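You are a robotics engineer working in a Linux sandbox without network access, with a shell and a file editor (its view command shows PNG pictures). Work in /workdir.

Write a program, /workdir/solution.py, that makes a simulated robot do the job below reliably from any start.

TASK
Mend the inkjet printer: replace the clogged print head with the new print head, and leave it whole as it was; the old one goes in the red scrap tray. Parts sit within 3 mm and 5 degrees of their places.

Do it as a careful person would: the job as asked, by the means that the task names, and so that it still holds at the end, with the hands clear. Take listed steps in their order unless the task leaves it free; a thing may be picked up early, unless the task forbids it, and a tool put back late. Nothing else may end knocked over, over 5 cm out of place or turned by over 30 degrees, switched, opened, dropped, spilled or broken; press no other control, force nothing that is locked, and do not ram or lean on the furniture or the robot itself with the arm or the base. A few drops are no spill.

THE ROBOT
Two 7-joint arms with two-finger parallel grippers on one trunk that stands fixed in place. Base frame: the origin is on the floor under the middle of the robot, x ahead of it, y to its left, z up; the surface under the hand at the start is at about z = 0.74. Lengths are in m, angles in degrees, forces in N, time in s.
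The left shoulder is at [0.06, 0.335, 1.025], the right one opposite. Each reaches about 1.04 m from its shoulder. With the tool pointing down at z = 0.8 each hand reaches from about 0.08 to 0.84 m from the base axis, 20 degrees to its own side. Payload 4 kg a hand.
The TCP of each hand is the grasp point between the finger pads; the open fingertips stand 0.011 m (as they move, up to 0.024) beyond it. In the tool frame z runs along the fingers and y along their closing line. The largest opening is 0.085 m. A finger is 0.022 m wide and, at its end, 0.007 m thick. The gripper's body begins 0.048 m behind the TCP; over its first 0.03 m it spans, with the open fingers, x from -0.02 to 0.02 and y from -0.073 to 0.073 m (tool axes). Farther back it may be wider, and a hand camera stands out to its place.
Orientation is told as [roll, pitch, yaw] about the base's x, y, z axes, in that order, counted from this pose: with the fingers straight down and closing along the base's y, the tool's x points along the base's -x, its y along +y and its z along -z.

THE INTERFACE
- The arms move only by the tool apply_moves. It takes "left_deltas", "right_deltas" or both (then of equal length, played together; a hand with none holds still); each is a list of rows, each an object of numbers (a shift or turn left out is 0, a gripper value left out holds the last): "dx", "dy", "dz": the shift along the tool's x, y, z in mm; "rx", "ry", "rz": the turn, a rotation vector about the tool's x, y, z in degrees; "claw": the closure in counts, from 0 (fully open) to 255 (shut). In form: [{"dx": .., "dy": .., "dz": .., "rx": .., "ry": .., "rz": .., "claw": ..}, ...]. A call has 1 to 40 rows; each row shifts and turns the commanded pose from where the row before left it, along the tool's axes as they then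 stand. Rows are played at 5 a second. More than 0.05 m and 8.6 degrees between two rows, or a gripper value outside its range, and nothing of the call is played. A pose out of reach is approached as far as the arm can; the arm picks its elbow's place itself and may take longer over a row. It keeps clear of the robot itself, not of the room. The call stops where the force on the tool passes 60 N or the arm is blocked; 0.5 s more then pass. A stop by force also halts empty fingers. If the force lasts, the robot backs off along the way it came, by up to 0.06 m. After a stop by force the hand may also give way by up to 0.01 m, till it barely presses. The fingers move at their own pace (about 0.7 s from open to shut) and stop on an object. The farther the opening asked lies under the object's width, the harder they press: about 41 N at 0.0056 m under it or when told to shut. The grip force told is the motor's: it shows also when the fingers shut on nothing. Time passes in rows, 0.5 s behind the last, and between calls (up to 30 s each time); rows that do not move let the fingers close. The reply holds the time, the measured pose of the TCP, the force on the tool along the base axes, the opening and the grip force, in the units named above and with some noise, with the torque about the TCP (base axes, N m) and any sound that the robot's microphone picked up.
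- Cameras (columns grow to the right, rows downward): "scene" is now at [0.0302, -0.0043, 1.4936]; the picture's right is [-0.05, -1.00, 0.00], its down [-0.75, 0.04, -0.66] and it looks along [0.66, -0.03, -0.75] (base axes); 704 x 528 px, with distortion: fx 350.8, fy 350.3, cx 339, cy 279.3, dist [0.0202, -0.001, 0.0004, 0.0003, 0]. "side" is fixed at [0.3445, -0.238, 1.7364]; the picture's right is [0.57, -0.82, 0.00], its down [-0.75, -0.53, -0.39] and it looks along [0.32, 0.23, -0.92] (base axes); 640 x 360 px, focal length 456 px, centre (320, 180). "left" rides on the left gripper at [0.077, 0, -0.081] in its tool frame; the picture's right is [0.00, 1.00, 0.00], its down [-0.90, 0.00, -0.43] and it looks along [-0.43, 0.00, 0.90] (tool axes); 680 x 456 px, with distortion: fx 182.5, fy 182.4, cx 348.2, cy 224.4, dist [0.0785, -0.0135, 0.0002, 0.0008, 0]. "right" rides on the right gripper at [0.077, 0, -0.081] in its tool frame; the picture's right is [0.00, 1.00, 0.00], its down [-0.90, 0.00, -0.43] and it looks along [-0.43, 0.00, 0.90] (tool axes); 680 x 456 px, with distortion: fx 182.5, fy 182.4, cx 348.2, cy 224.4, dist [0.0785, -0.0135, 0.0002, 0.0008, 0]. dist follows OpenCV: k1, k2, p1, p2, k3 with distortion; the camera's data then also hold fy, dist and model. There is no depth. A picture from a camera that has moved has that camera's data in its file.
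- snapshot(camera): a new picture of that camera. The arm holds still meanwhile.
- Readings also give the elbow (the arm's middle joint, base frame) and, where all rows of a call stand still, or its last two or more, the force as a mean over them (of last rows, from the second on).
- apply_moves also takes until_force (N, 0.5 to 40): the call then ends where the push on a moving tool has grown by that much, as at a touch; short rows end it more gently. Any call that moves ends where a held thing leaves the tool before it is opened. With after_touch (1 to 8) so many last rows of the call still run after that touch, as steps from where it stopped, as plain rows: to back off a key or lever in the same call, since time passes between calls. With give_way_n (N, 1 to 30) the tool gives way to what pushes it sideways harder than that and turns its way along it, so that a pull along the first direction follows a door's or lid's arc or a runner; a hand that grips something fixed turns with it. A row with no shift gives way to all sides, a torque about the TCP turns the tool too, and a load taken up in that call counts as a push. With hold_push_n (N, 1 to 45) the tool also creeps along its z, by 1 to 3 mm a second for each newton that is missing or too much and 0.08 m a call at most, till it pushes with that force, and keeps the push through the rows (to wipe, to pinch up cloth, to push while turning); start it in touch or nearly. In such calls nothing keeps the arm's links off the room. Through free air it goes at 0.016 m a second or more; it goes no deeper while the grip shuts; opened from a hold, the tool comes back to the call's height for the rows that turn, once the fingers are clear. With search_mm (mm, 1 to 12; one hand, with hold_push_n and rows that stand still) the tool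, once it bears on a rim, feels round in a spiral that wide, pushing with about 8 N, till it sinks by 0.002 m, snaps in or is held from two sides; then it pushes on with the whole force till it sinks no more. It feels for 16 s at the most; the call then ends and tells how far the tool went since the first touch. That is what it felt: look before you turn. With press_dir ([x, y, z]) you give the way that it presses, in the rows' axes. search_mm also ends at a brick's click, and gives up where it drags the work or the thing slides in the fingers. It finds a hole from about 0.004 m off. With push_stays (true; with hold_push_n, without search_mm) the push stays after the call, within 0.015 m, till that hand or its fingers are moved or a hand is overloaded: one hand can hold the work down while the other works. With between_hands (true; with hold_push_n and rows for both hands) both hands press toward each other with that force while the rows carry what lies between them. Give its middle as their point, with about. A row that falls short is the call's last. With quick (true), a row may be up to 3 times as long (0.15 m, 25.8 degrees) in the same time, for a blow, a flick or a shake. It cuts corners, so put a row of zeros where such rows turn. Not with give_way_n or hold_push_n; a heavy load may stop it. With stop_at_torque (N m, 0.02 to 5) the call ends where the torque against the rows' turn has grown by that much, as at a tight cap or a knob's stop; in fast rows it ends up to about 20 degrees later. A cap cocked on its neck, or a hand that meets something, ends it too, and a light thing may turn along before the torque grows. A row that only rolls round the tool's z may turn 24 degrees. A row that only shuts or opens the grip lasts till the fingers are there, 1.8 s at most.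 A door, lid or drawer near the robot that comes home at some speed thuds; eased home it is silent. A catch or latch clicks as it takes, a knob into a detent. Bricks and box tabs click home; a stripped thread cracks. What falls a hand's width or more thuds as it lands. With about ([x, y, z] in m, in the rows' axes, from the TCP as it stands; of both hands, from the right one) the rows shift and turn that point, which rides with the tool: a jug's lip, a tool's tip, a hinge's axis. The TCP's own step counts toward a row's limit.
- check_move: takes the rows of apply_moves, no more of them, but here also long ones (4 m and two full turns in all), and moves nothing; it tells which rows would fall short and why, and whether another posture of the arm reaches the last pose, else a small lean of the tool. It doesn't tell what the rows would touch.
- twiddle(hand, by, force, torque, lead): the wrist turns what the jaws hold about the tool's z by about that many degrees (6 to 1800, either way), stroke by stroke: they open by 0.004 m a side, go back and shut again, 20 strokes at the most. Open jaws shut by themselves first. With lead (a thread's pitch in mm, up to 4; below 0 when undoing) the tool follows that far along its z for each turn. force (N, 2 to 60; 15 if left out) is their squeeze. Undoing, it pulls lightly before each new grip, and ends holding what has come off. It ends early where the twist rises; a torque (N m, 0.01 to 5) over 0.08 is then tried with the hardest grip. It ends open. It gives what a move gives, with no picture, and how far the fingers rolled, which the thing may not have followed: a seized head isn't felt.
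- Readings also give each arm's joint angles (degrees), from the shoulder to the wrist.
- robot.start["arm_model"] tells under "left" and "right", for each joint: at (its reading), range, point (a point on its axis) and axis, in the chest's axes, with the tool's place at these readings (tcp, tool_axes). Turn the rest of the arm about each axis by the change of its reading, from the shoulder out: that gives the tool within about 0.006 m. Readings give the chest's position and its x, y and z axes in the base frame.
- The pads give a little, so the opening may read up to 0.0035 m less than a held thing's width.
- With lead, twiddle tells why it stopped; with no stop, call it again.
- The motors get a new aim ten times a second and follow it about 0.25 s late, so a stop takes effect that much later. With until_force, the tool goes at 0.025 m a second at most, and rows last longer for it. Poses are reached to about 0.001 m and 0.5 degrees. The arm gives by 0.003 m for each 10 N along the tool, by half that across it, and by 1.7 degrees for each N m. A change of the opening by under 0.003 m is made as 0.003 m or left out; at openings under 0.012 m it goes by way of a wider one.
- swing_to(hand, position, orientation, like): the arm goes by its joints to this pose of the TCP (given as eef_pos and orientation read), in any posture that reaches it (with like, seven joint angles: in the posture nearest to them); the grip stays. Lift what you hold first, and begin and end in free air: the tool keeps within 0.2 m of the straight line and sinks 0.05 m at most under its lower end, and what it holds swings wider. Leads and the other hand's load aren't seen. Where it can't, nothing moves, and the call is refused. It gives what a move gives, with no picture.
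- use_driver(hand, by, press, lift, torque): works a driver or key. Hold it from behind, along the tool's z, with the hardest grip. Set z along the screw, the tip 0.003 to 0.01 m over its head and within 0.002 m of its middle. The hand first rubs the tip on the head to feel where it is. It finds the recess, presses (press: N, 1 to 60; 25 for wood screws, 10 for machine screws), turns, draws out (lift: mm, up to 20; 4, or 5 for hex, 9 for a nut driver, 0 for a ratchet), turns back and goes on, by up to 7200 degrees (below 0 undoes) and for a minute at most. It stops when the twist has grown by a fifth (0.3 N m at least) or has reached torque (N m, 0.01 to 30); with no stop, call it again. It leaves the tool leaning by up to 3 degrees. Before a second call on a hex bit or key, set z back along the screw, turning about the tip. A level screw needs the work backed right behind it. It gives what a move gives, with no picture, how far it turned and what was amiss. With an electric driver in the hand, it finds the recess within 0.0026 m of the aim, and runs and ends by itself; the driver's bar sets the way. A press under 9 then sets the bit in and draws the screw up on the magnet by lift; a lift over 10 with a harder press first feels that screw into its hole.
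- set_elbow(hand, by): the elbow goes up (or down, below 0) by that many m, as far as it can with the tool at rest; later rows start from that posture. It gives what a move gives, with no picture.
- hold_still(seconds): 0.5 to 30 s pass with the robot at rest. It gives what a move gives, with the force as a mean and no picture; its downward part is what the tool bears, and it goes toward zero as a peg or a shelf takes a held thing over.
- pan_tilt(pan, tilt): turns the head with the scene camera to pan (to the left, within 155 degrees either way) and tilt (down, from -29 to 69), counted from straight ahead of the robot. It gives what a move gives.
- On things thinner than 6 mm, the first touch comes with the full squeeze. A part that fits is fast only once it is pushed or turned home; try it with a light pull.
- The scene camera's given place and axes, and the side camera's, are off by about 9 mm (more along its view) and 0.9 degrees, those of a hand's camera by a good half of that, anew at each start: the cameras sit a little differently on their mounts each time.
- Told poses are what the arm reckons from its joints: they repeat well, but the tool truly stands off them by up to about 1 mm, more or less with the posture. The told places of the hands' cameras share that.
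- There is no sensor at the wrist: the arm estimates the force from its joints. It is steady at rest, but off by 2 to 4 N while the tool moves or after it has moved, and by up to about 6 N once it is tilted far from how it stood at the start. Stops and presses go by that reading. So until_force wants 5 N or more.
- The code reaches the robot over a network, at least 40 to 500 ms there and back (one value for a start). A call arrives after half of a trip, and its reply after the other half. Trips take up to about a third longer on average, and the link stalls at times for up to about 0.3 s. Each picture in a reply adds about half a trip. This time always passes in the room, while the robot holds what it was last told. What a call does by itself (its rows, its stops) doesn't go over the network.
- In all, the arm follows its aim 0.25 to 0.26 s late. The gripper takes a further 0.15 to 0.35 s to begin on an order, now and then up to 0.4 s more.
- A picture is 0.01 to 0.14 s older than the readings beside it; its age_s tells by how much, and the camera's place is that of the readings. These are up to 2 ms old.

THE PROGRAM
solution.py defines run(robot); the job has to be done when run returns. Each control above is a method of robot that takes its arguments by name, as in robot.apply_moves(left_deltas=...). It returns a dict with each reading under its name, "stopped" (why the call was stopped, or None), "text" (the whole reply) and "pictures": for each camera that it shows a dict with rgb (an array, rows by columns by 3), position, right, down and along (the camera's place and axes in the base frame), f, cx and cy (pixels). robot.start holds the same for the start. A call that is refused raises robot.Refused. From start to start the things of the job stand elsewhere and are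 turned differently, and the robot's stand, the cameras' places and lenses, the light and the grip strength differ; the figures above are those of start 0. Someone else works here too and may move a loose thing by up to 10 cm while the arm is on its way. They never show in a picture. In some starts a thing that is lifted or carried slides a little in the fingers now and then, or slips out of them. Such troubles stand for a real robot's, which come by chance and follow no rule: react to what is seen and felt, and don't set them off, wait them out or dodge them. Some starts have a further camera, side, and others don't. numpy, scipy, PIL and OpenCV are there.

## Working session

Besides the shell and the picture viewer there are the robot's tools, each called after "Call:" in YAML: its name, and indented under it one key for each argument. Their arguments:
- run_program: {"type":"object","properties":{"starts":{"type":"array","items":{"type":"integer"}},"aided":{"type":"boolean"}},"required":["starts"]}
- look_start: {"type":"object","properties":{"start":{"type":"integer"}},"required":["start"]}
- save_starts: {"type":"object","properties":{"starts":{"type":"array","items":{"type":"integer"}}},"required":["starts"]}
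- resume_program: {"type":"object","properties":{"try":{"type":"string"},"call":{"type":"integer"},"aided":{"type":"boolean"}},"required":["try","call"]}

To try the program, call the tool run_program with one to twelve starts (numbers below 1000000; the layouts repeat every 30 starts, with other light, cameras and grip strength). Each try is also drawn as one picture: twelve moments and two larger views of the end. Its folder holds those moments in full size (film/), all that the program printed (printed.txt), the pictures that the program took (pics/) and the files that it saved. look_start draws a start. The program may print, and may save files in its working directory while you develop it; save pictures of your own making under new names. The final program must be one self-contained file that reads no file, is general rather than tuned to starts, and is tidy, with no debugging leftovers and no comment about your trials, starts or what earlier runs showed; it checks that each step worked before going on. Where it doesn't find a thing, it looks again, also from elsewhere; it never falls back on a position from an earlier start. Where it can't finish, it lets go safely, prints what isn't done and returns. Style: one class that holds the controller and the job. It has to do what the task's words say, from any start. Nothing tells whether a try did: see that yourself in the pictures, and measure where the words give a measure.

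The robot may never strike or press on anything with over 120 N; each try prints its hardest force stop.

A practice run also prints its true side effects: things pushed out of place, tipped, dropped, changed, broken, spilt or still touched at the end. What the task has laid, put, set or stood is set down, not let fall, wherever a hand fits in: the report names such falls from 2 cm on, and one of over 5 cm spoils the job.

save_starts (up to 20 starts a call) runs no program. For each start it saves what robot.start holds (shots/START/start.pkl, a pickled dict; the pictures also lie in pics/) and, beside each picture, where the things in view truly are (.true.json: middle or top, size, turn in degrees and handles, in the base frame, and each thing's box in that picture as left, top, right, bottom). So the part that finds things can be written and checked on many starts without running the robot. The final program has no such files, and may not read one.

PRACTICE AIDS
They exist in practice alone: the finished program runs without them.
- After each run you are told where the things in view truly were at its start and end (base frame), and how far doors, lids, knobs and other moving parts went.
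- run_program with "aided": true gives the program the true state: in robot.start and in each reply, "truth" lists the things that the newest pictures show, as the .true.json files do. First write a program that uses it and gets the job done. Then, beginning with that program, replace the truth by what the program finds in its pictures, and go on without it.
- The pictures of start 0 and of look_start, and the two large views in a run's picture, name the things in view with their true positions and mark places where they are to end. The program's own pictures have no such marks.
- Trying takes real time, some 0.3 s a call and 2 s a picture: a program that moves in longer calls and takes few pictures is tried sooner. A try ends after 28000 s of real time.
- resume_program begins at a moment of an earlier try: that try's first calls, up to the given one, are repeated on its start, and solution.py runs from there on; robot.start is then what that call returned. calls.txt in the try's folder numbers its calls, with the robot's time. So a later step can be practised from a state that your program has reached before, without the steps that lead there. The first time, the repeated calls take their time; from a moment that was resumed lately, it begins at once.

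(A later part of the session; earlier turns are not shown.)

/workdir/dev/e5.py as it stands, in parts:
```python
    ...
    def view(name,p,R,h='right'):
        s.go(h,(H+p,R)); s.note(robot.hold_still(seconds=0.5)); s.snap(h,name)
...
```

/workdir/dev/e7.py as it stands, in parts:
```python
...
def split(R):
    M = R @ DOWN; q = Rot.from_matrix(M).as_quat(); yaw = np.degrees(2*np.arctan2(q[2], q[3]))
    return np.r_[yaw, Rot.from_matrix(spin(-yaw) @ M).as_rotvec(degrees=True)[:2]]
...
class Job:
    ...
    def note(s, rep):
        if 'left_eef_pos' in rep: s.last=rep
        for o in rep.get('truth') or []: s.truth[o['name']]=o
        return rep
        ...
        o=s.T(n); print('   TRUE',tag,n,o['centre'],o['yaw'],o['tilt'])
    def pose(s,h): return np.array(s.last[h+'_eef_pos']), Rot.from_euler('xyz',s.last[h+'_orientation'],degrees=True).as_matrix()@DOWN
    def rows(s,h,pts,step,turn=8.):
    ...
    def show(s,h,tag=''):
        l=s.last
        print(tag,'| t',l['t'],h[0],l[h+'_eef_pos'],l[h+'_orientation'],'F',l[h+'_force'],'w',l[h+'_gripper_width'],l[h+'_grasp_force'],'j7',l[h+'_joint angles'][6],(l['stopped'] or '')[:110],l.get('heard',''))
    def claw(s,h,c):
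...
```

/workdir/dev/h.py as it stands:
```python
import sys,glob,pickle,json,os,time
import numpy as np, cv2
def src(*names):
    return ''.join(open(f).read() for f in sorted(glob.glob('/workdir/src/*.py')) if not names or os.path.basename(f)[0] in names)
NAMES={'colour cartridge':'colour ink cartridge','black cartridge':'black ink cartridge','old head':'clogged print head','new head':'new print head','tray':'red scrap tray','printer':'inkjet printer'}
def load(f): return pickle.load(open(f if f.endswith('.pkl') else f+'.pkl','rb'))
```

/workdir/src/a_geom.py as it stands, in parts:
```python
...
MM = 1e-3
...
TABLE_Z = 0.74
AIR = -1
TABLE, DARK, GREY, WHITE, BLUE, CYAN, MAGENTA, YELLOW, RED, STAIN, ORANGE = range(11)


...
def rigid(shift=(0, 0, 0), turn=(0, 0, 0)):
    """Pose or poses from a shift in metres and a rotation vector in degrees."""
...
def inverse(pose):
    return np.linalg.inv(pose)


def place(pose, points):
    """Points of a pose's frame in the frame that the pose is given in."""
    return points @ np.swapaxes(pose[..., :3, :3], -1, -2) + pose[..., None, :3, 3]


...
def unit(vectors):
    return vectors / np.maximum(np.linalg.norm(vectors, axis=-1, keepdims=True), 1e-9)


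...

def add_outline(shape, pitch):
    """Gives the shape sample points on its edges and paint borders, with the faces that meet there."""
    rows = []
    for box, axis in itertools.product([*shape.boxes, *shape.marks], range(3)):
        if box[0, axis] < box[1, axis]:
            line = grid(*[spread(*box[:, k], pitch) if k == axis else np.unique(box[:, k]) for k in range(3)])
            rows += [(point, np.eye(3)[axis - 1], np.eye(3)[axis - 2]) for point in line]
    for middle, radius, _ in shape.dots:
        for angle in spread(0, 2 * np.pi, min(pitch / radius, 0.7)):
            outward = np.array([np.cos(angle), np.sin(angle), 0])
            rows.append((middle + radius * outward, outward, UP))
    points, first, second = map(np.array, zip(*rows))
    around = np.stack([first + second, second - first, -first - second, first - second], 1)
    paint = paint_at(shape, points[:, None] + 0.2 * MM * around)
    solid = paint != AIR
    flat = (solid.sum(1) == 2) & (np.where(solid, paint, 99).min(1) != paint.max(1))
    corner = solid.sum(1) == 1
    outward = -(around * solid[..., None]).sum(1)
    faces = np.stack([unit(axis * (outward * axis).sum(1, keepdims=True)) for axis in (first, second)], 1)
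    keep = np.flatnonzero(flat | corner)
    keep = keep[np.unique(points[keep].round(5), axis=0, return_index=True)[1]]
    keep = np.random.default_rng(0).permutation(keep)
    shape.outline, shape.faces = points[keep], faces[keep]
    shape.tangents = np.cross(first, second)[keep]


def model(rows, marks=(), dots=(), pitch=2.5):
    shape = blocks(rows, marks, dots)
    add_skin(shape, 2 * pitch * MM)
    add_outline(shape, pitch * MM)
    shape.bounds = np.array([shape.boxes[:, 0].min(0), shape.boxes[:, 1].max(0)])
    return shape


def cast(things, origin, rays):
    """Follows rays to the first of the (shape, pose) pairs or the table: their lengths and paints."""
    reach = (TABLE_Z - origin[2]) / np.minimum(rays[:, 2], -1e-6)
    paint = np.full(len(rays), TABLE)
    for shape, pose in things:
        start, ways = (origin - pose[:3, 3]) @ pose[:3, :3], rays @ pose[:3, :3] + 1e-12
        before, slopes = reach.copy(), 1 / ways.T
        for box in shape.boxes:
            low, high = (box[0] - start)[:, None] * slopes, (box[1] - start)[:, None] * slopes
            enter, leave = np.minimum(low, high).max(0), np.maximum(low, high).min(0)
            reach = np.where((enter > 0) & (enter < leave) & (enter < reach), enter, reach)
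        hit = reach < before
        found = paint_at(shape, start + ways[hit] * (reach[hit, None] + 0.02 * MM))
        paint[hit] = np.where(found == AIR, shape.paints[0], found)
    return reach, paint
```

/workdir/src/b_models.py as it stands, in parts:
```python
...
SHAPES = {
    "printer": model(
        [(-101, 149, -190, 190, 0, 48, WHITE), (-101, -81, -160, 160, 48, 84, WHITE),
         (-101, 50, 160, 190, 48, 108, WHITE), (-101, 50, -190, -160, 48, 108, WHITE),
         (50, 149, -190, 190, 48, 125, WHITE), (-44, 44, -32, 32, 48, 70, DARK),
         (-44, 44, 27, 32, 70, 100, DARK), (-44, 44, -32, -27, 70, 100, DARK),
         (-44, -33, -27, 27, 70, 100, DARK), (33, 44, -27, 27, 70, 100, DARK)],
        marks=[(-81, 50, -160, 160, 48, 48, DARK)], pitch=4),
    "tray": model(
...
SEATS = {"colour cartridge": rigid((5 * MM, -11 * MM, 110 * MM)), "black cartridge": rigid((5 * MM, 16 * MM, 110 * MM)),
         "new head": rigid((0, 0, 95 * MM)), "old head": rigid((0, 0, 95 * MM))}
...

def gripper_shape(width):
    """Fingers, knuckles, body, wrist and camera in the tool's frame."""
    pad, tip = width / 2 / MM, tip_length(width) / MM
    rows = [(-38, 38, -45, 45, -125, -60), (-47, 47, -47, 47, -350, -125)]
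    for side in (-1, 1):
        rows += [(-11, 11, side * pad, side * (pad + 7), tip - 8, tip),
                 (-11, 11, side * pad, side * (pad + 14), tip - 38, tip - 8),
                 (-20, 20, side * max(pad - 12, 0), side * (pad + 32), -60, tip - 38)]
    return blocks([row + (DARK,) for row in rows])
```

View /workdir/pics/m.png

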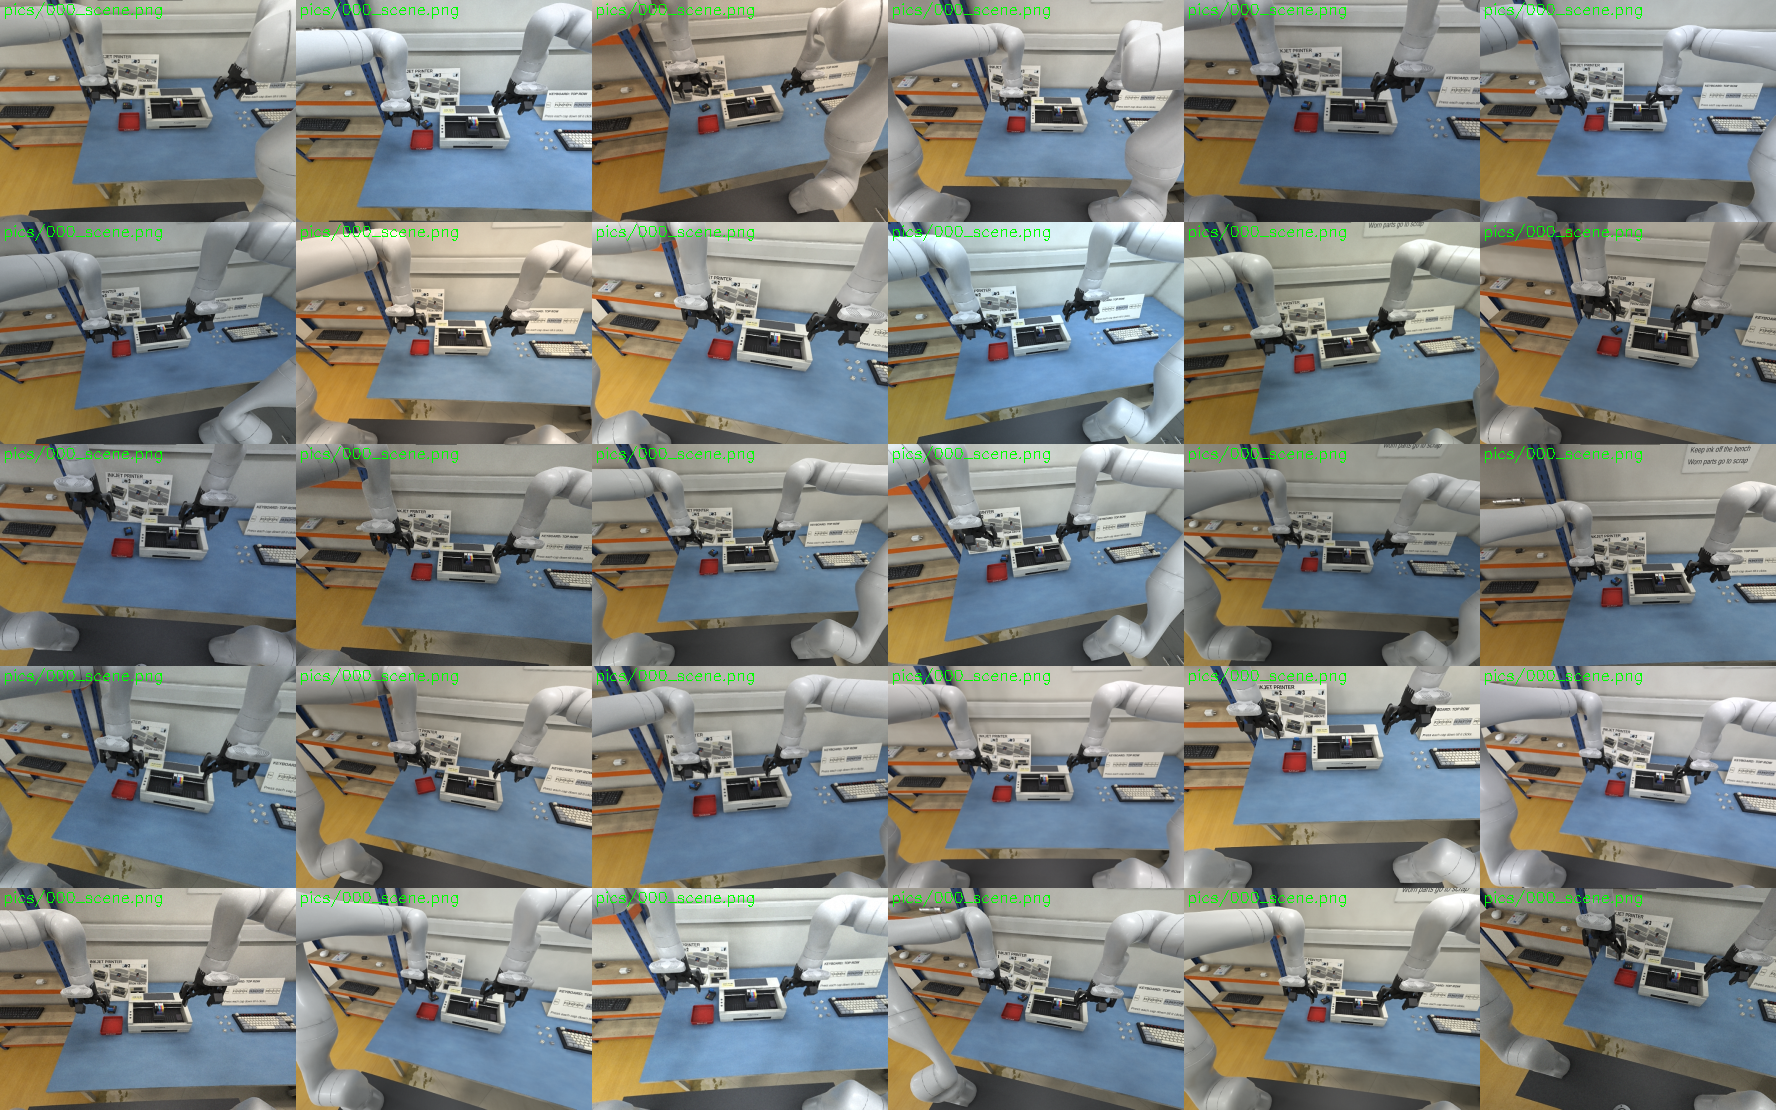

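```bash
cd /workdir; cat > src/c_views.py <<'EOF'


# ---------------------------------------------------------------- pictures

def make_view(picture, correction, blockers):
    """An undistorted picture whose colours are scaled so that the table has its usual blue."""
    lens = np.array([[picture["f"], 0, picture["cx"]], [0, picture.get("fy", picture["f"]), picture["cy"]], [0, 0, 1]])
    distortion = np.array(picture.get("dist", np.zeros(5)), float)
    image = cv2.undistort(np.float32(picture["rgb"]) + 1, lens, distortion)
    valid = cv2.undistort(np.ones(image.shape[:2], np.float32), lens, distortion) > 0.999
    told = rigid(picture["position"])
    told[:3, :3] = Rotation.from_matrix(np.transpose([picture[key] for key in ("right", "down", "along")])).as_matrix()
    pixels = image[valid][::7]
    red, green, blue = pixels.T
    bluish = pixels[(blue > 1.2 * red) & (green > 1.08 * red) & (blue > 1.04 * green) & (green > 0.8 * np.median(green))]
    table = np.median(bluish, 0) if len(bluish) > 100 else COLOURS[TABLE] * 150
    image *= np.float32(COLOURS[TABLE] / table)
    valid = cv2.erode(np.uint8(valid), np.ones((7, 7)), borderValue=0)
    return SimpleNamespace(image=image, valid=valid, lens=lens, pose=told @ correction, blockers=blockers)


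def project(view, points):
    """Pixels of base-frame points; points behind the camera fall outside the picture."""
    local = (points - view.pose[:3, 3]) @ view.pose[:3, :3]
    return local[..., :2] / np.maximum(local[..., 2:], 1e-4) * np.diag(view.lens)[:2] + view.lens[:2, 2]


def rays_through(view, pixels):
    flat = (pixels - view.lens[:2, 2]) / np.diag(view.lens)[:2]
    return unit(np.column_stack([flat, np.ones(len(flat))])) @ view.pose[:3, :3].T


def look_up(image, pixels):
    """Values at the nearest pixels; those outside get the border's."""
    nearest = np.clip(pixels + 0.5, 0, (image.shape[1] - 1, image.shape[0] - 1)).astype(int)
    return image[nearest[..., 1], nearest[..., 0]]


def unblocked(view, pixels, distances):
    """Which pixels are inside the picture and not hidden by a gripper."""
    reach = cast(view.blockers, view.pose[:3, 3], rays_through(view, pixels), table=False)[0]
    return (look_up(view.valid, pixels) > 0) & (reach > distances)


# ---------------------------------------------------------------- fitting shapes to edges

def match_edges(view, shape, pose, things, span):
    """Pairs the visible points of a shape's outline with the picture's edges, up to span pixels away."""
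    eye = view.pose[:3, 3]
    points, tangents = place(pose, shape.outline), shape.tangents @ pose[:3, :3].T
    distances, pixels = np.linalg.norm(points - eye, axis=1), project(view, points)
    along = project(view, points + MM * tangents) - pixels
    across = unit(along)[:, ::-1] * (1, -1)
    facing = np.einsum("nfk,nk->nf", shape.faces @ pose[:3, :3].T, unit(eye - points)).max(1)
    keep = np.flatnonzero((facing > 0.1) & unblocked(view, pixels, distances))
    keep = keep[cast(things, eye, unit(points[keep] - eye))[0] > distances[keep] - 2 * MM]
    behind, ahead = (cast(things, eye, rays_through(view, pixels[keep] + side * across[keep]))[1] for side in (-0.7, 0.7))
    keep, steps = keep[behind != ahead], (COLOURS[ahead] - COLOURS[behind])[behind != ahead]
    offsets = np.arange(-span - 1, span + 1.1, 0.5)
    lines = np.float32(pixels[keep, None] + offsets[:, None] * across[keep, None])
    profile = cv2.remap(view.image, lines, None, cv2.INTER_LINEAR) if len(keep) else np.zeros((0, len(offsets), 3))
    rise = np.einsum("nkc,nc->nk", profile[:, 2:] - profile[:, :-2], unit(steps))
    peaks = (rise[:, 1:-1] >= rise[:, :-2]) & (rise[:, 1:-1] > rise[:, 2:])
    full = 0.3 * np.linalg.norm(steps, axis=1, keepdims=True) + 0.03
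    strength = np.clip(rise[:, 1:-1] / full, 0, 1.5) * peaks
    best, rows = (strength / (1 + (offsets[2:-2] / span) ** 2)).argmax(1), np.arange(len(keep))
    before, peak, after = (rise[rows, best + k] for k in range(3))
    found = offsets[best + 2] + np.clip(0.25 * (after - before) / (2 * peak - before - after + 1e-9), -0.25, 0.25)
    return SimpleNamespace(
        points=points[keep], across=across[keep], targets=pixels[keep] + found[:, None] * across[keep], offsets=found,
        strength=np.minimum(strength[rows, best], 1), length=np.linalg.norm(along[keep], axis=1),
        noise=np.hypot(0.5, shape.roundness[keep] * view.lens[0, 0] / distances[keep]))


def fit(views, group, others, slack, pivot, mount_slack=(0,) * 6, spans=(7, 5, 3, 2, 2)):
    """Moves a rigid group of (shape, pose) pairs, and the camera on its mount, till the edges agree.

    The slacks say how far each may be off: three shifts in mm and three turns in degrees, for the group
    along the pivot's axes. Returns the group's motion, the mount's and the share of the edges found."""
    scale, state = np.r_[slack, mount_slack] * np.tile([MM, MM, MM, 1, 1, 1], 2), np.zeros(12)

    def arrange(state):
        step, mount = rigid(*np.split((state * scale).reshape(2, 6), 2, axis=1))
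        return pivot @ step @ inverse(pivot), mount, [SimpleNamespace(**{**vars(v), "pose": v.pose @ mount}) for v in views]

    def misses(state):
        trial, _, seen = arrange(state)
        return np.concatenate([((project(seen[k], place(trial @ inverse(motion), m.points)) - m.targets) * m.across).sum(1)
                               for k, m in matches])

    for span in spans:
        motion, _, seen = arrange(state)
        moved = [(shape, motion @ pose) for shape, pose in group]
        matches = [(k, match_edges(view, *thing, moved + others, span)) for k, view in enumerate(seen) for thing in moved]
        strength, noise, length = (np.concatenate([vars(m)[key] for _, m in matches]) for key in ("strength", "noise", "length"))
        error = misses(state)
        slopes = np.stack([misses(state + step) - error for step in 0.01 * np.eye(12)], 1) / 0.01
        change = np.zeros(12)
        for width in (0.6 * span, 0.4 * span, 0.3 * span):
            weight = 0.2 * (strength / noise) ** 2 / (1 + ((error + slopes @ change) / np.maximum(width, noise)) ** 2) ** 2
            change = -np.linalg.solve(slopes.T * weight @ slopes + np.eye(12), slopes.T * weight @ error + state)
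        state = state + change
    agree = np.minimum(2 * strength, 1) * np.exp(-0.5 * ((error + slopes @ change) / (1.5 * noise)) ** 2)
    return *arrange(state)[:2], (agree * length).sum() / (length.sum() + 3)
EOF
python3 - <<'EOF'
import re
s=open('/workdir/src/a_geom.py').read()
s=s.replace('''def cast(things, origin, rays):''','''def cast(things, origin, rays, table=True):''')
s=s.replace('''    reach = (TABLE_Z - origin[2]) / np.minimum(rays[:, 2], -1e-6)
''','''    reach = (TABLE_Z - origin[2]) / np.minimum(rays[:, 2], -1e-6) if table else np.full(len(rays), np.inf)
''')
s=s.replace('''def add_outline(shape, pitch):''','''def add_outline(shape, pitch, rounded):''')
s=s.replace('''    shape.tangents = np.cross(first, second)[keep]
''','''    shape.tangents = np.cross(first, second)[keep]
    shape.roundness = rounded * np.where(corner, 1, paint.max(1) == 99)[keep]
''')
s=s.replace('''dots=(), pitch=2.5):''','''dots=(), pitch=2.5, rounded=0.0):''').replace('add_outline(shape, pitch * MM)','add_outline(shape, pitch * MM, rounded * MM)')
s=s.replace('''TABLE, DARK, GREY, WHITE, BLUE, CYAN, MAGENTA, YELLOW, RED, STAIN, ORANGE = range(11)
''','''TABLE, DARK, GREY, WHITE, BLUE, CYAN, MAGENTA, YELLOW, RED, STAIN, ORANGE, SLATE, NOTE = range(13)
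COLOURS = np.array([(0.75, 1.0, 1.25), (0.25, 0.25, 0.25), (0.7, 0.7, 0.7), (1.4, 1.4, 1.4), (0.25, 0.55, 1.0),
                    (0.2, 0.9, 1.3), (1.3, 0.2, 0.8), (1.4, 1.3, 0.2), (0.9, 0.2, 0.2), (0.6, 0.2, 0.5),
                    (0.9, 0.55, 0.2), (0.55, 0.55, 0.6), (1.4, 1.4, 1.0)])
''')
open('/workdir/src/a_geom.py','w').write(s)
s=open('/workdir/src/b_models.py').read()
s=s.replace('''        marks=[(-81, 50, -160, 160, 48, 48, DARK)], pitch=4),''','''        marks=[(-81, 50, -160, 160, 48, 48, DARK)], pitch=4, rounded=10),''')
open('/workdir/src/b_models.py','w').write(s)
EOF
cat >> dev/h.py <<'EOF'
from scipy.spatial.transform import Rotation as Rot
def tcp(rep,h):
    T=np.eye(4); T[:3,3]=rep[h+'_eef_pos']; T[:3,:3]=Rot.from_euler('xyz',rep[h+'_orientation'],degrees=True).as_matrix()@np.diag([-1.,1,-1]); return T
def truth(p,name):
    for o in p['truth'] or []:
        if o['name']==NAMES[name]:
            T=np.eye(4); T[:3,3]=o['centre']; T[:3,:3]=Rot.from_euler('z',o['yaw']+90,degrees=True).as_matrix()
            if name=='printer': T[:3,3]-=T[:3,0]*0.024; T[2,3]=0.74
            if name=='tray': T[2,3]=0.74
            return T
def view_of(G,p,corr=np.eye(4)):
    bl=[(G['gripper_shape'](p['rep'][h+'_gripper_width']),tcp(p['rep'],h)) for h in ('left','right')]
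    return G['make_view'](p,corr,bl)
def overlay(G,view,things,draw=None,sc=2,box=None,gain=150,span=2):
    im=np.clip(view.image[...,::-1]*gain,0,255).astype(np.uint8)
    if box is None: box=(0,0,im.shape[1],im.shape[0])
    x0,y0,x1,y1=box; im=cv2.copyMakeBorder(im,300,300,300,300,0)[y0+300:y1+300,x0+300:x1+300]
    im=cv2.resize(im,None,fx=sc,fy=sc,interpolation=cv2.INTER_CUBIC)
    for t in (things if draw is None else draw):
        m=G['match_edges'](view,*t,things,span); px=(G['project'](view,m.points)-(x0,y0)+.5)*sc-.5
        for q,s,o in zip(px,m.strength,m.offsets):
            if 0<=q[0]<im.shape[1]-1 and 0<=q[1]<im.shape[0]-1: cv2.circle(im,(int(q[0]*16),int(q[1]*16)),12,(0,255,0) if s>.4 and abs(o)<.8 else (0,0,255),-1,cv2.LINE_AA,4)
    return im
def around(G,view,point,r):
    u,v=np.clip(G['project'](view,np.array(point)[None])[0],0,(view.image.shape[1],view.image.shape[0])).round().astype(int); return (u-r,v-r,u+r,v+r)
def sheet(ims,cols,out='/workdir/pics/m.png',names=None):
    h=max(i.shape[0] for i in ims);w=max(i.shape[1] for i in ims)
    ims=[cv2.copyMakeBorder(i,0,h-i.shape[0],0,w-i.shape[1],0) for i in ims]
    for i,n in zip(ims,names or []): cv2.putText(i,n,(3,14),0,0.5,(0,255,255),1)
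    while len(ims)%cols: ims.append(ims[0]*0)
    cv2.imwrite(out,np.vstack([np.hstack(ims[i:i+cols]) for i in range(0,len(ims),cols)]))
def show(T): return 'p %s r %s'%((T[:3,3]*1e3).round(1),Rot.from_matrix(T[:3,:3]).as_rotvec(degrees=True).round(2))
np.set_printoptions(suppress=True,linewidth=200)
EOF
cat > dev/t1.py <<'EOF'
from h import *
G={}; exec(src('a','b','c'),G); globals().update({k:v for k,v in G.items() if k[0]!='_'})
ims=[]
for d in ['010_start4','010_start7']:
    ps=[load(f) for f in sorted(glob.glob(f'../runs/{d}/*_cal.pkl'))]
    vs=[view_of(G,p) for p in ps]; P=truth(ps[0],'printer')
    grp=[(SHAPES[n],P@SEATS[n]) for n in ('colour cartridge','black cartridge','old head')]+[(SHAPES['printer'],P)]
    t=time.time(); mo,mt,sc=fit(vs,grp,[],(5,5,1,.3,.3,2),P@rigid((0,0,.13)),(4,4,8,.7,.7,.7),spans=(12,8,6,4,3,2,2))
    print(d,show(inverse(P)@mo@P),'mount',show(mt),sc,time.time()-t)
    for v in vs[:3]:
        v.pose=v.pose@mt; ims.append(overlay(G,v,[(s,mo@p) for s,p in grp],sc=1))
sheet(ims,3)
EOF
cd dev && python3 t1.py
```

```text
010_start4 p [-0.1  0.4 -0.1] r [ 0.01 -0.1  -0.05] mount p [3.3 5.7 1.8] r [-0.51  0.35 -0.07] 0.5561154096344569 0.5604884624481201
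010_start7 p [-0.5 -0.   0.2] r [ 0.12 -0.04 -0.15] mount p [ 2.4 -4.1  3.8] r [-0.27  0.38  0.77] 0.5661618831404469 0.6126081943511963
```

View /workdir/pics/m.png

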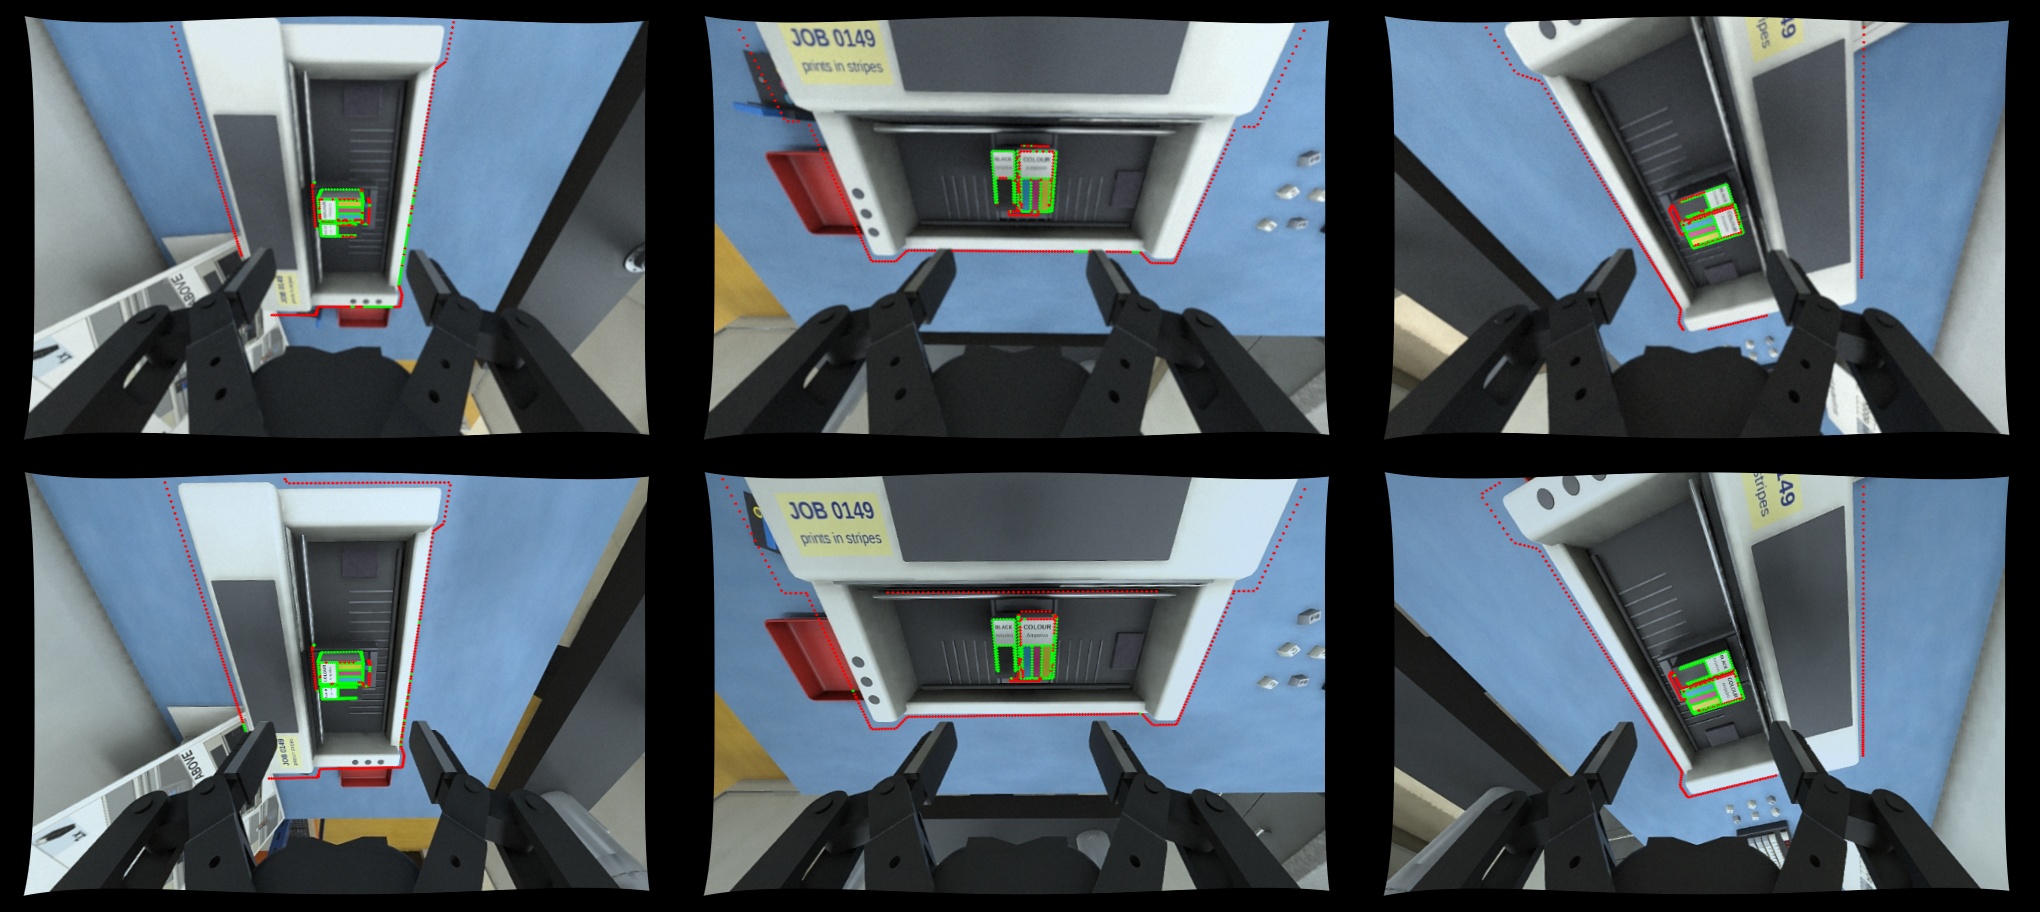

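```bash
cd /workdir/dev; cat >> h.py <<'EOF'
def ortho(G,view,pose,axis,level,lo,hi,res=3,gain=150,gridmm=10):
    ax=[k for k in range(3) if k!=axis]
    a=np.arange(lo[0],hi[0],1/res); b=np.arange(lo[1],hi[1],1/res)
    P=np.zeros((len(a),len(b),3)); P[...,ax[0]]=a[:,None]; P[...,ax[1]]=b[None]; P[...,axis]=level
    px=G['project'](view,G['place'](pose,P.reshape(-1,3)*1e-3)).reshape(len(a),len(b),2).astype(np.float32)
    im=np.clip(cv2.remap(view.image,px,None,cv2.INTER_CUBIC)[...,::-1]*gain,0,255).astype(np.uint8)
    for x in range(int(np.ceil(lo[0]/gridmm))*gridmm,int(hi[0]),gridmm):
        r=int((x-lo[0])*res); im[r,::5]=(0,255,0); cv2.putText(im,str(x),(0,r),0,0.33,(0,0,255),1)
    for y in range(int(np.ceil(lo[1]/gridmm))*gridmm,int(hi[1]),gridmm):
        c=int((y-lo[1])*res); im[::5,c]=(0,255,0); cv2.putText(im,str(y),(c,im.shape[0]-3),0,0.33,(0,0,255),1)
    return im
EOF
cat > cal.py <<'EOF'
from h import *
G={}; exec(src('a','b','c'),G); globals().update({k:v for k,v in G.items() if k[0]!='_'})
out={}
for d in sorted(glob.glob('../runs/008*')+glob.glob('../runs/01[01]*')):
    ps=[load(f) for f in sorted(glob.glob(f'{d}/*_cal.pkl')+glob.glob(f'{d}/*_v.pkl'))]
    ps=[p for p in ps if p['hand']=='right' and truth(p,'printer') is not None]
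    vs=[view_of(G,p) for p in ps]; P=truth(ps[0],'printer')
    grp=[(SHAPES[n],P@SEATS[n]) for n in ('colour cartridge','black cartridge','old head')]+[(SHAPES['printer'],P)]
    t=time.time(); mo,mt,sc=fit(vs,grp,[],(5,5,1,.3,.3,2),P@rigid((0,0,.13)),(4,4,8,.7,.7,.7),spans=(12,8,6,4,3,2,2))
    print(d,len(ps),show(inverse(P)@mo@P),'mount',show(mt),round(sc,2),round(time.time()-t,1))
    out[d.split('/')[-1]]=(mo@P,mt)
pickle.dump(out,open('cal.pkl','wb'))
EOF
python3 cal.py
cat > t2.py <<'EOF'
from h import *
G={}; exec(src('a','b','c'),G); globals().update({k:v for k,v in G.items() if k[0]!='_'})
C=load('cal'); ims=[]
d='010_start4'; P,mt=C[d]
for f in sorted(glob.glob(f'../runs/{d}/*_cal.pkl'))[:4]:
    v=view_of(G,load(f),mt); ims.append(ortho(G,v,P,2,125,(-120,-210),(170,210),res=2,gridmm=20))
sheet(ims,2)
EOF
python3 t2.py
```

```text
../runs/008_start0 16 p [-0.2 -0.8  1.5] r [ 0.28 -0.22  0.14] mount p [-0.2  0.1 -8.6] r [-0.3   0.01  0.29] 0.57 2.1
../runs/010_start3 4 p [ 0.3 -0.1  0.2] r [ 0.04 -0.15  0.13] mount p [-1.  -1.8  8.7] r [-0.53  0.03  0.4 ] 0.55 0.6
../runs/010_start4 4 p [-0.1  0.4 -0.1] r [ 0.01 -0.1  -0.05] mount p [3.3 5.7 1.8] r [-0.51  0.35 -0.07] 0.56 0.6
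../runs/010_start5 4 p [-0.7  0.1  0.1] r [ 0.04 -0.06  0.25] mount p [2.9 0.  8. ] r [-0.   -0.07 -0.43] 0.56 0.6
../runs/010_start6 4 p [0.8 2.5 0.3] r [ 0.34 -0.21  0.22] mount p [ 3.7 -5.3  5.9] r [-0.27  0.9   0.17] 0.59 0.6
../runs/010_start7 4 p [-0.5 -0.   0.2] r [ 0.12 -0.04 -0.15] mount p [ 2.4 -4.1  3.8] r [-0.27  0.38  0.77] 0.57 0.6
../runs/010_start8 4 p [-0.1  1.1 -0.2] r [ 0.06 -0.06  0.11] mount p [ -3.3  -1.9 -19.3] r [-0.21  0.07  0.17] 0.54 0.6
../runs/011_start18 4 p [1.2 0.1 1.5] r [-0.   -0.26  0.29] mount p [-0.7 -0.2 -6.3] r [-1.02  0.81  0.35] 0.56 0.6
```

View /workdir/pics/m.png

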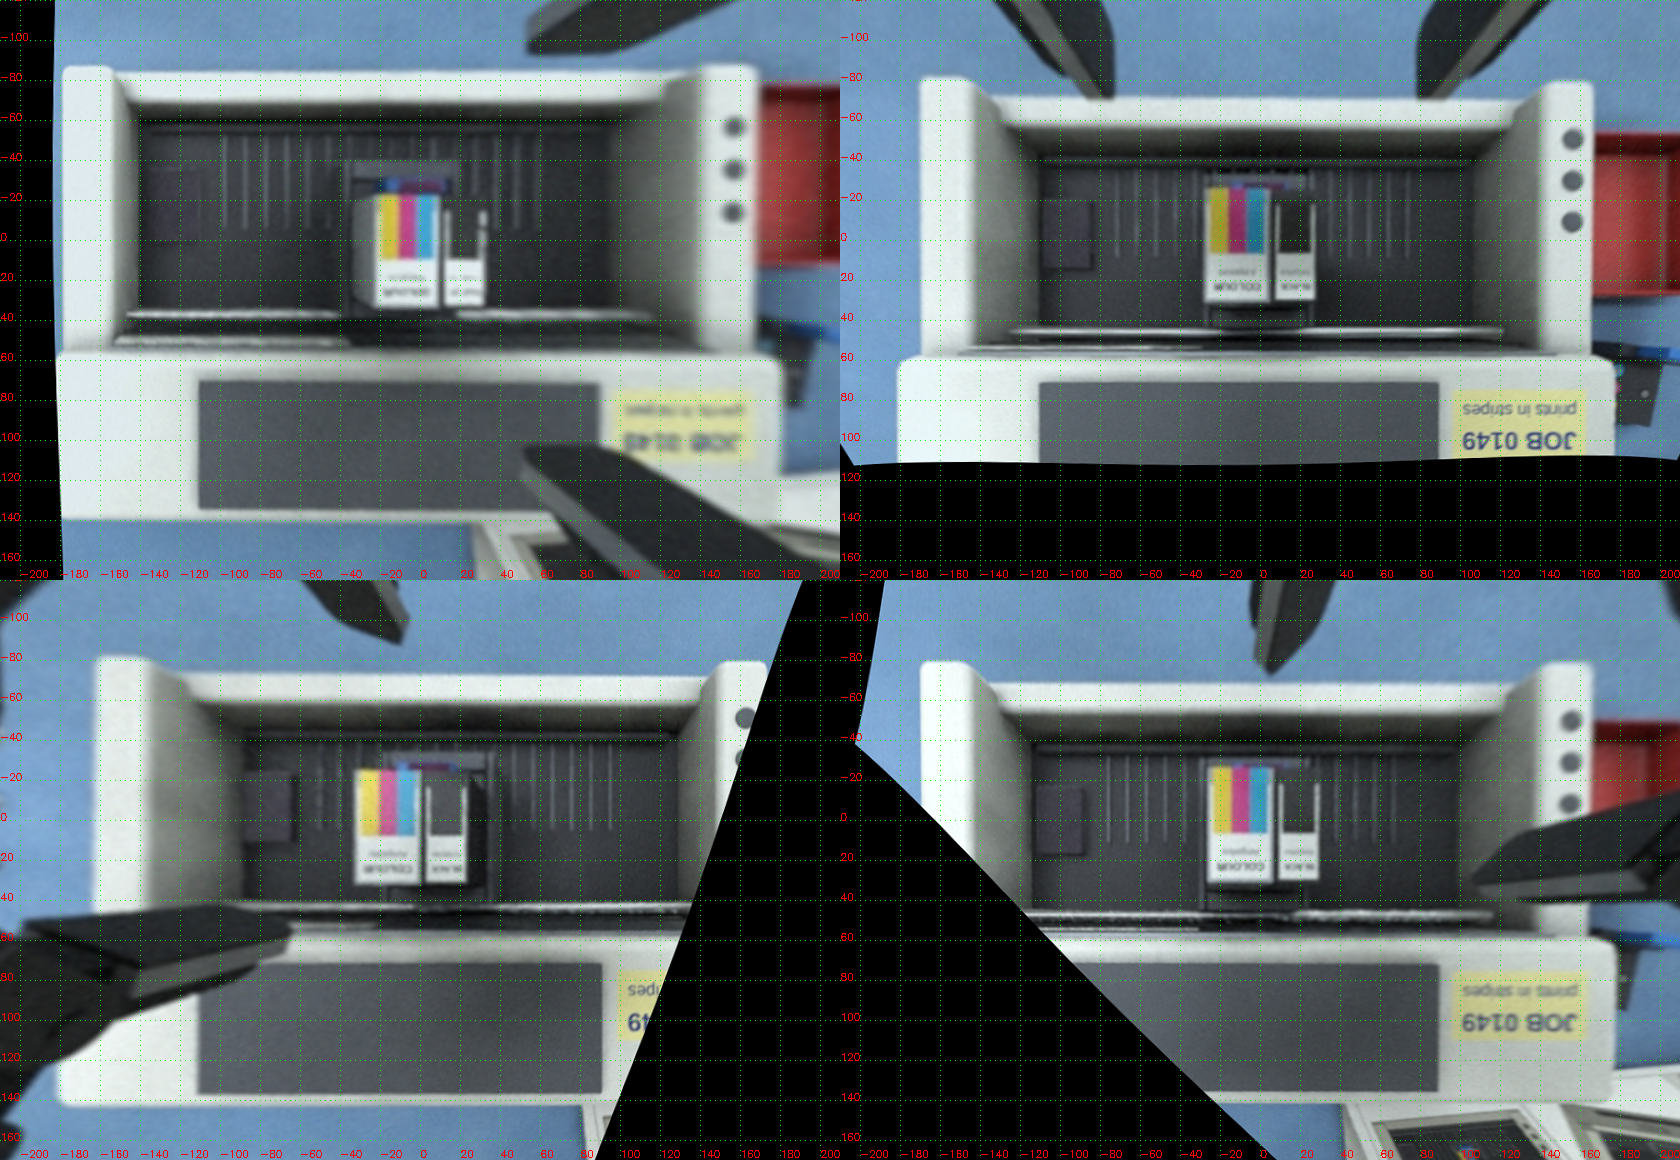

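```bash
cd /workdir/dev; cat > t3.py <<'EOF'
from h import *
G={}; exec(src('a','b','c'),G); globals().update({k:v for k,v in G.items() if k[0]!='_'})
ims=[]
for f in ['../runs/010_start4/01_scene','../runs/010_start8/06_hold']:
    p=load(f); v=view_of(G,p); P=truth(p,'printer'); u,w=project(v,P[None,:3,3]+[0,0.05,.08])[0].astype(int)
    ims.append(cv2.resize(p['rgb'][max(w-130,0):w+70,u-140:u+140,::-1],None,fx=3.4,fy=3.4,interpolation=cv2.INTER_CUBIC))
sheet(ims,2)
EOF
python3 t3.py
```

```text
Traceback (most recent call last):
  File "/workdir/dev/t3.py", line 5, in <module>
    p=load(f); v=view_of(G,p); P=truth(p,'printer'); u,w=project(v,P[None,:3,3]+[0,0.05,.08])[0].astype(int)
                                                                   ~^^^^^^^^^^^
TypeError: 'NoneType' object is not subscriptable
```

View /workdir/pics/m.png

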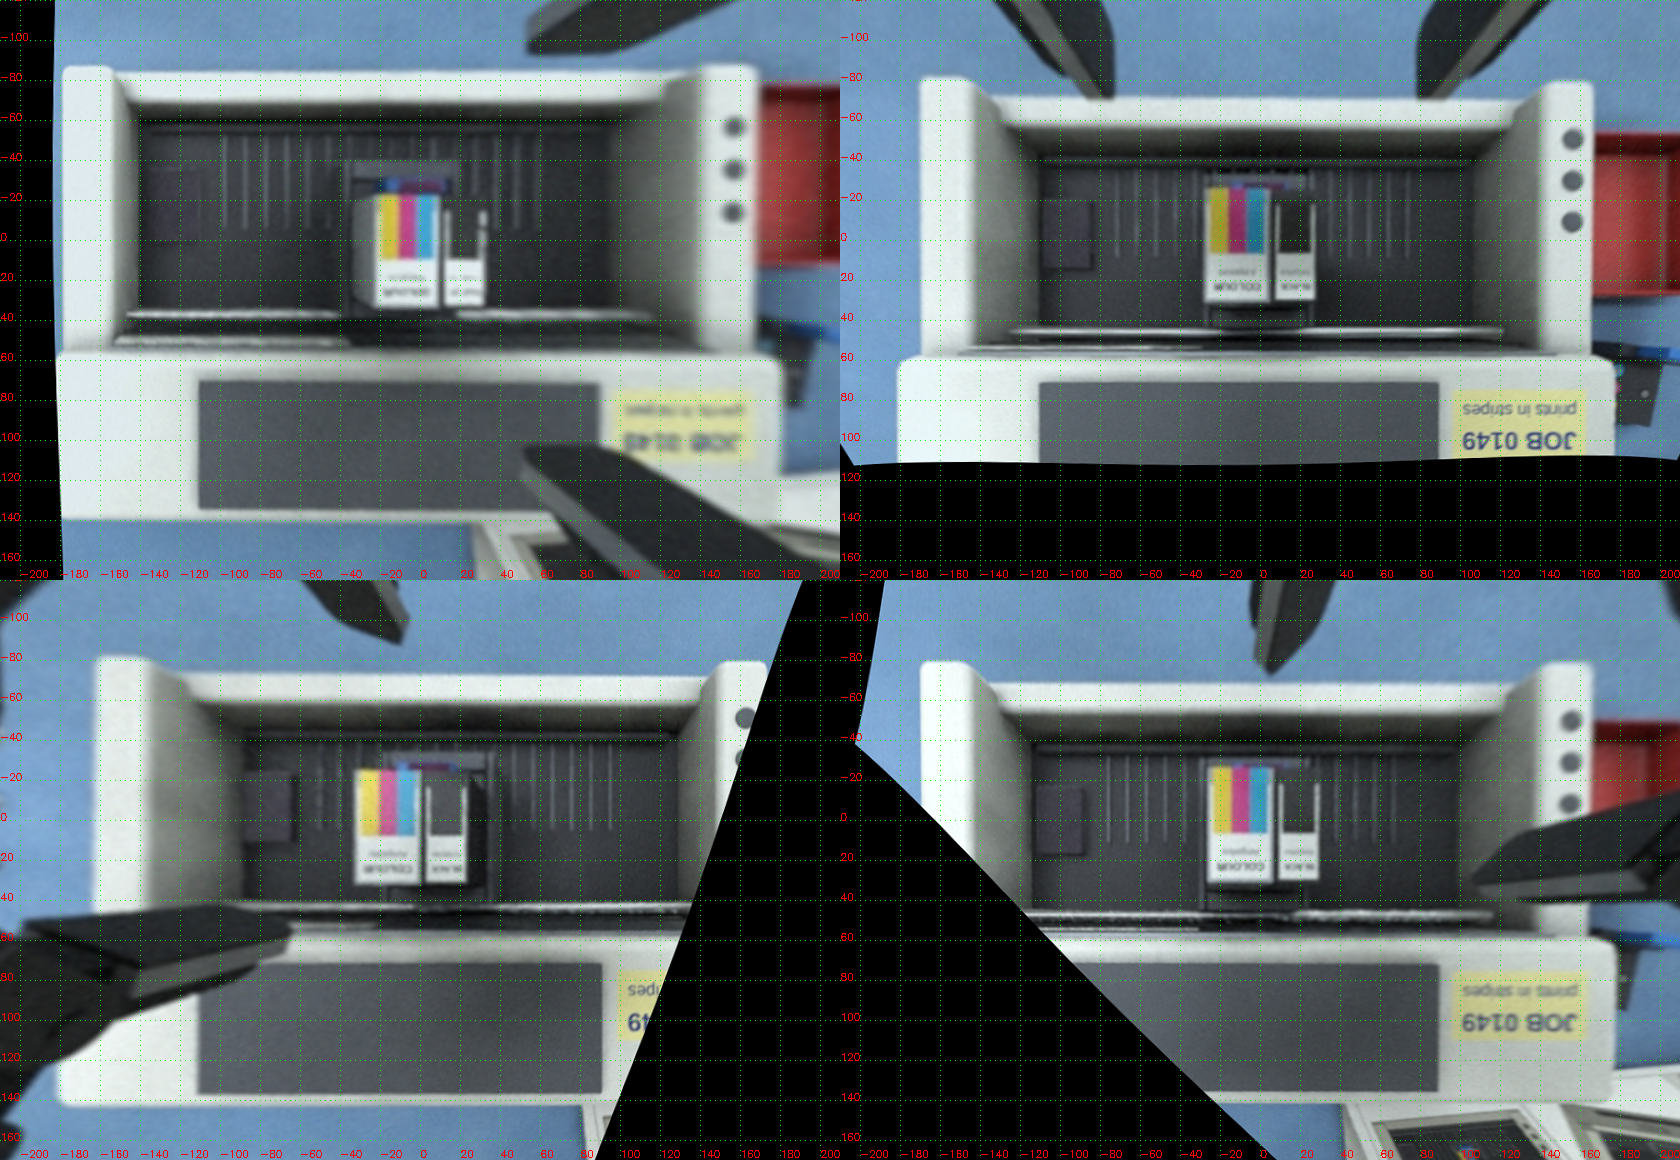

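```bash
cd /workdir/dev; cat > t3.py <<'EOF'
from h import *
G={}; exec(src('a','b','c'),G); globals().update({k:v for k,v in G.items() if k[0]!='_'})
ims=[]; C=load('cal')
for d,f in [('010_start4','01_scene'),('010_start8','06_hold')]:
    p=load(f'../runs/{d}/{f}'); v=view_of(G,p); P=C[d][0]; u,w=project(v,P[None,:3,3]+[0,0.05,.08])[0].astype(int)
    ims.append(cv2.resize(p['rgb'][max(w-130,0):w+70,u-140:u+140,::-1],None,fx=2.8,fy=2.8,interpolation=cv2.INTER_CUBIC))
sheet(ims,2)
EOF
python3 t3.py && echo ok
```

```text
ok
```

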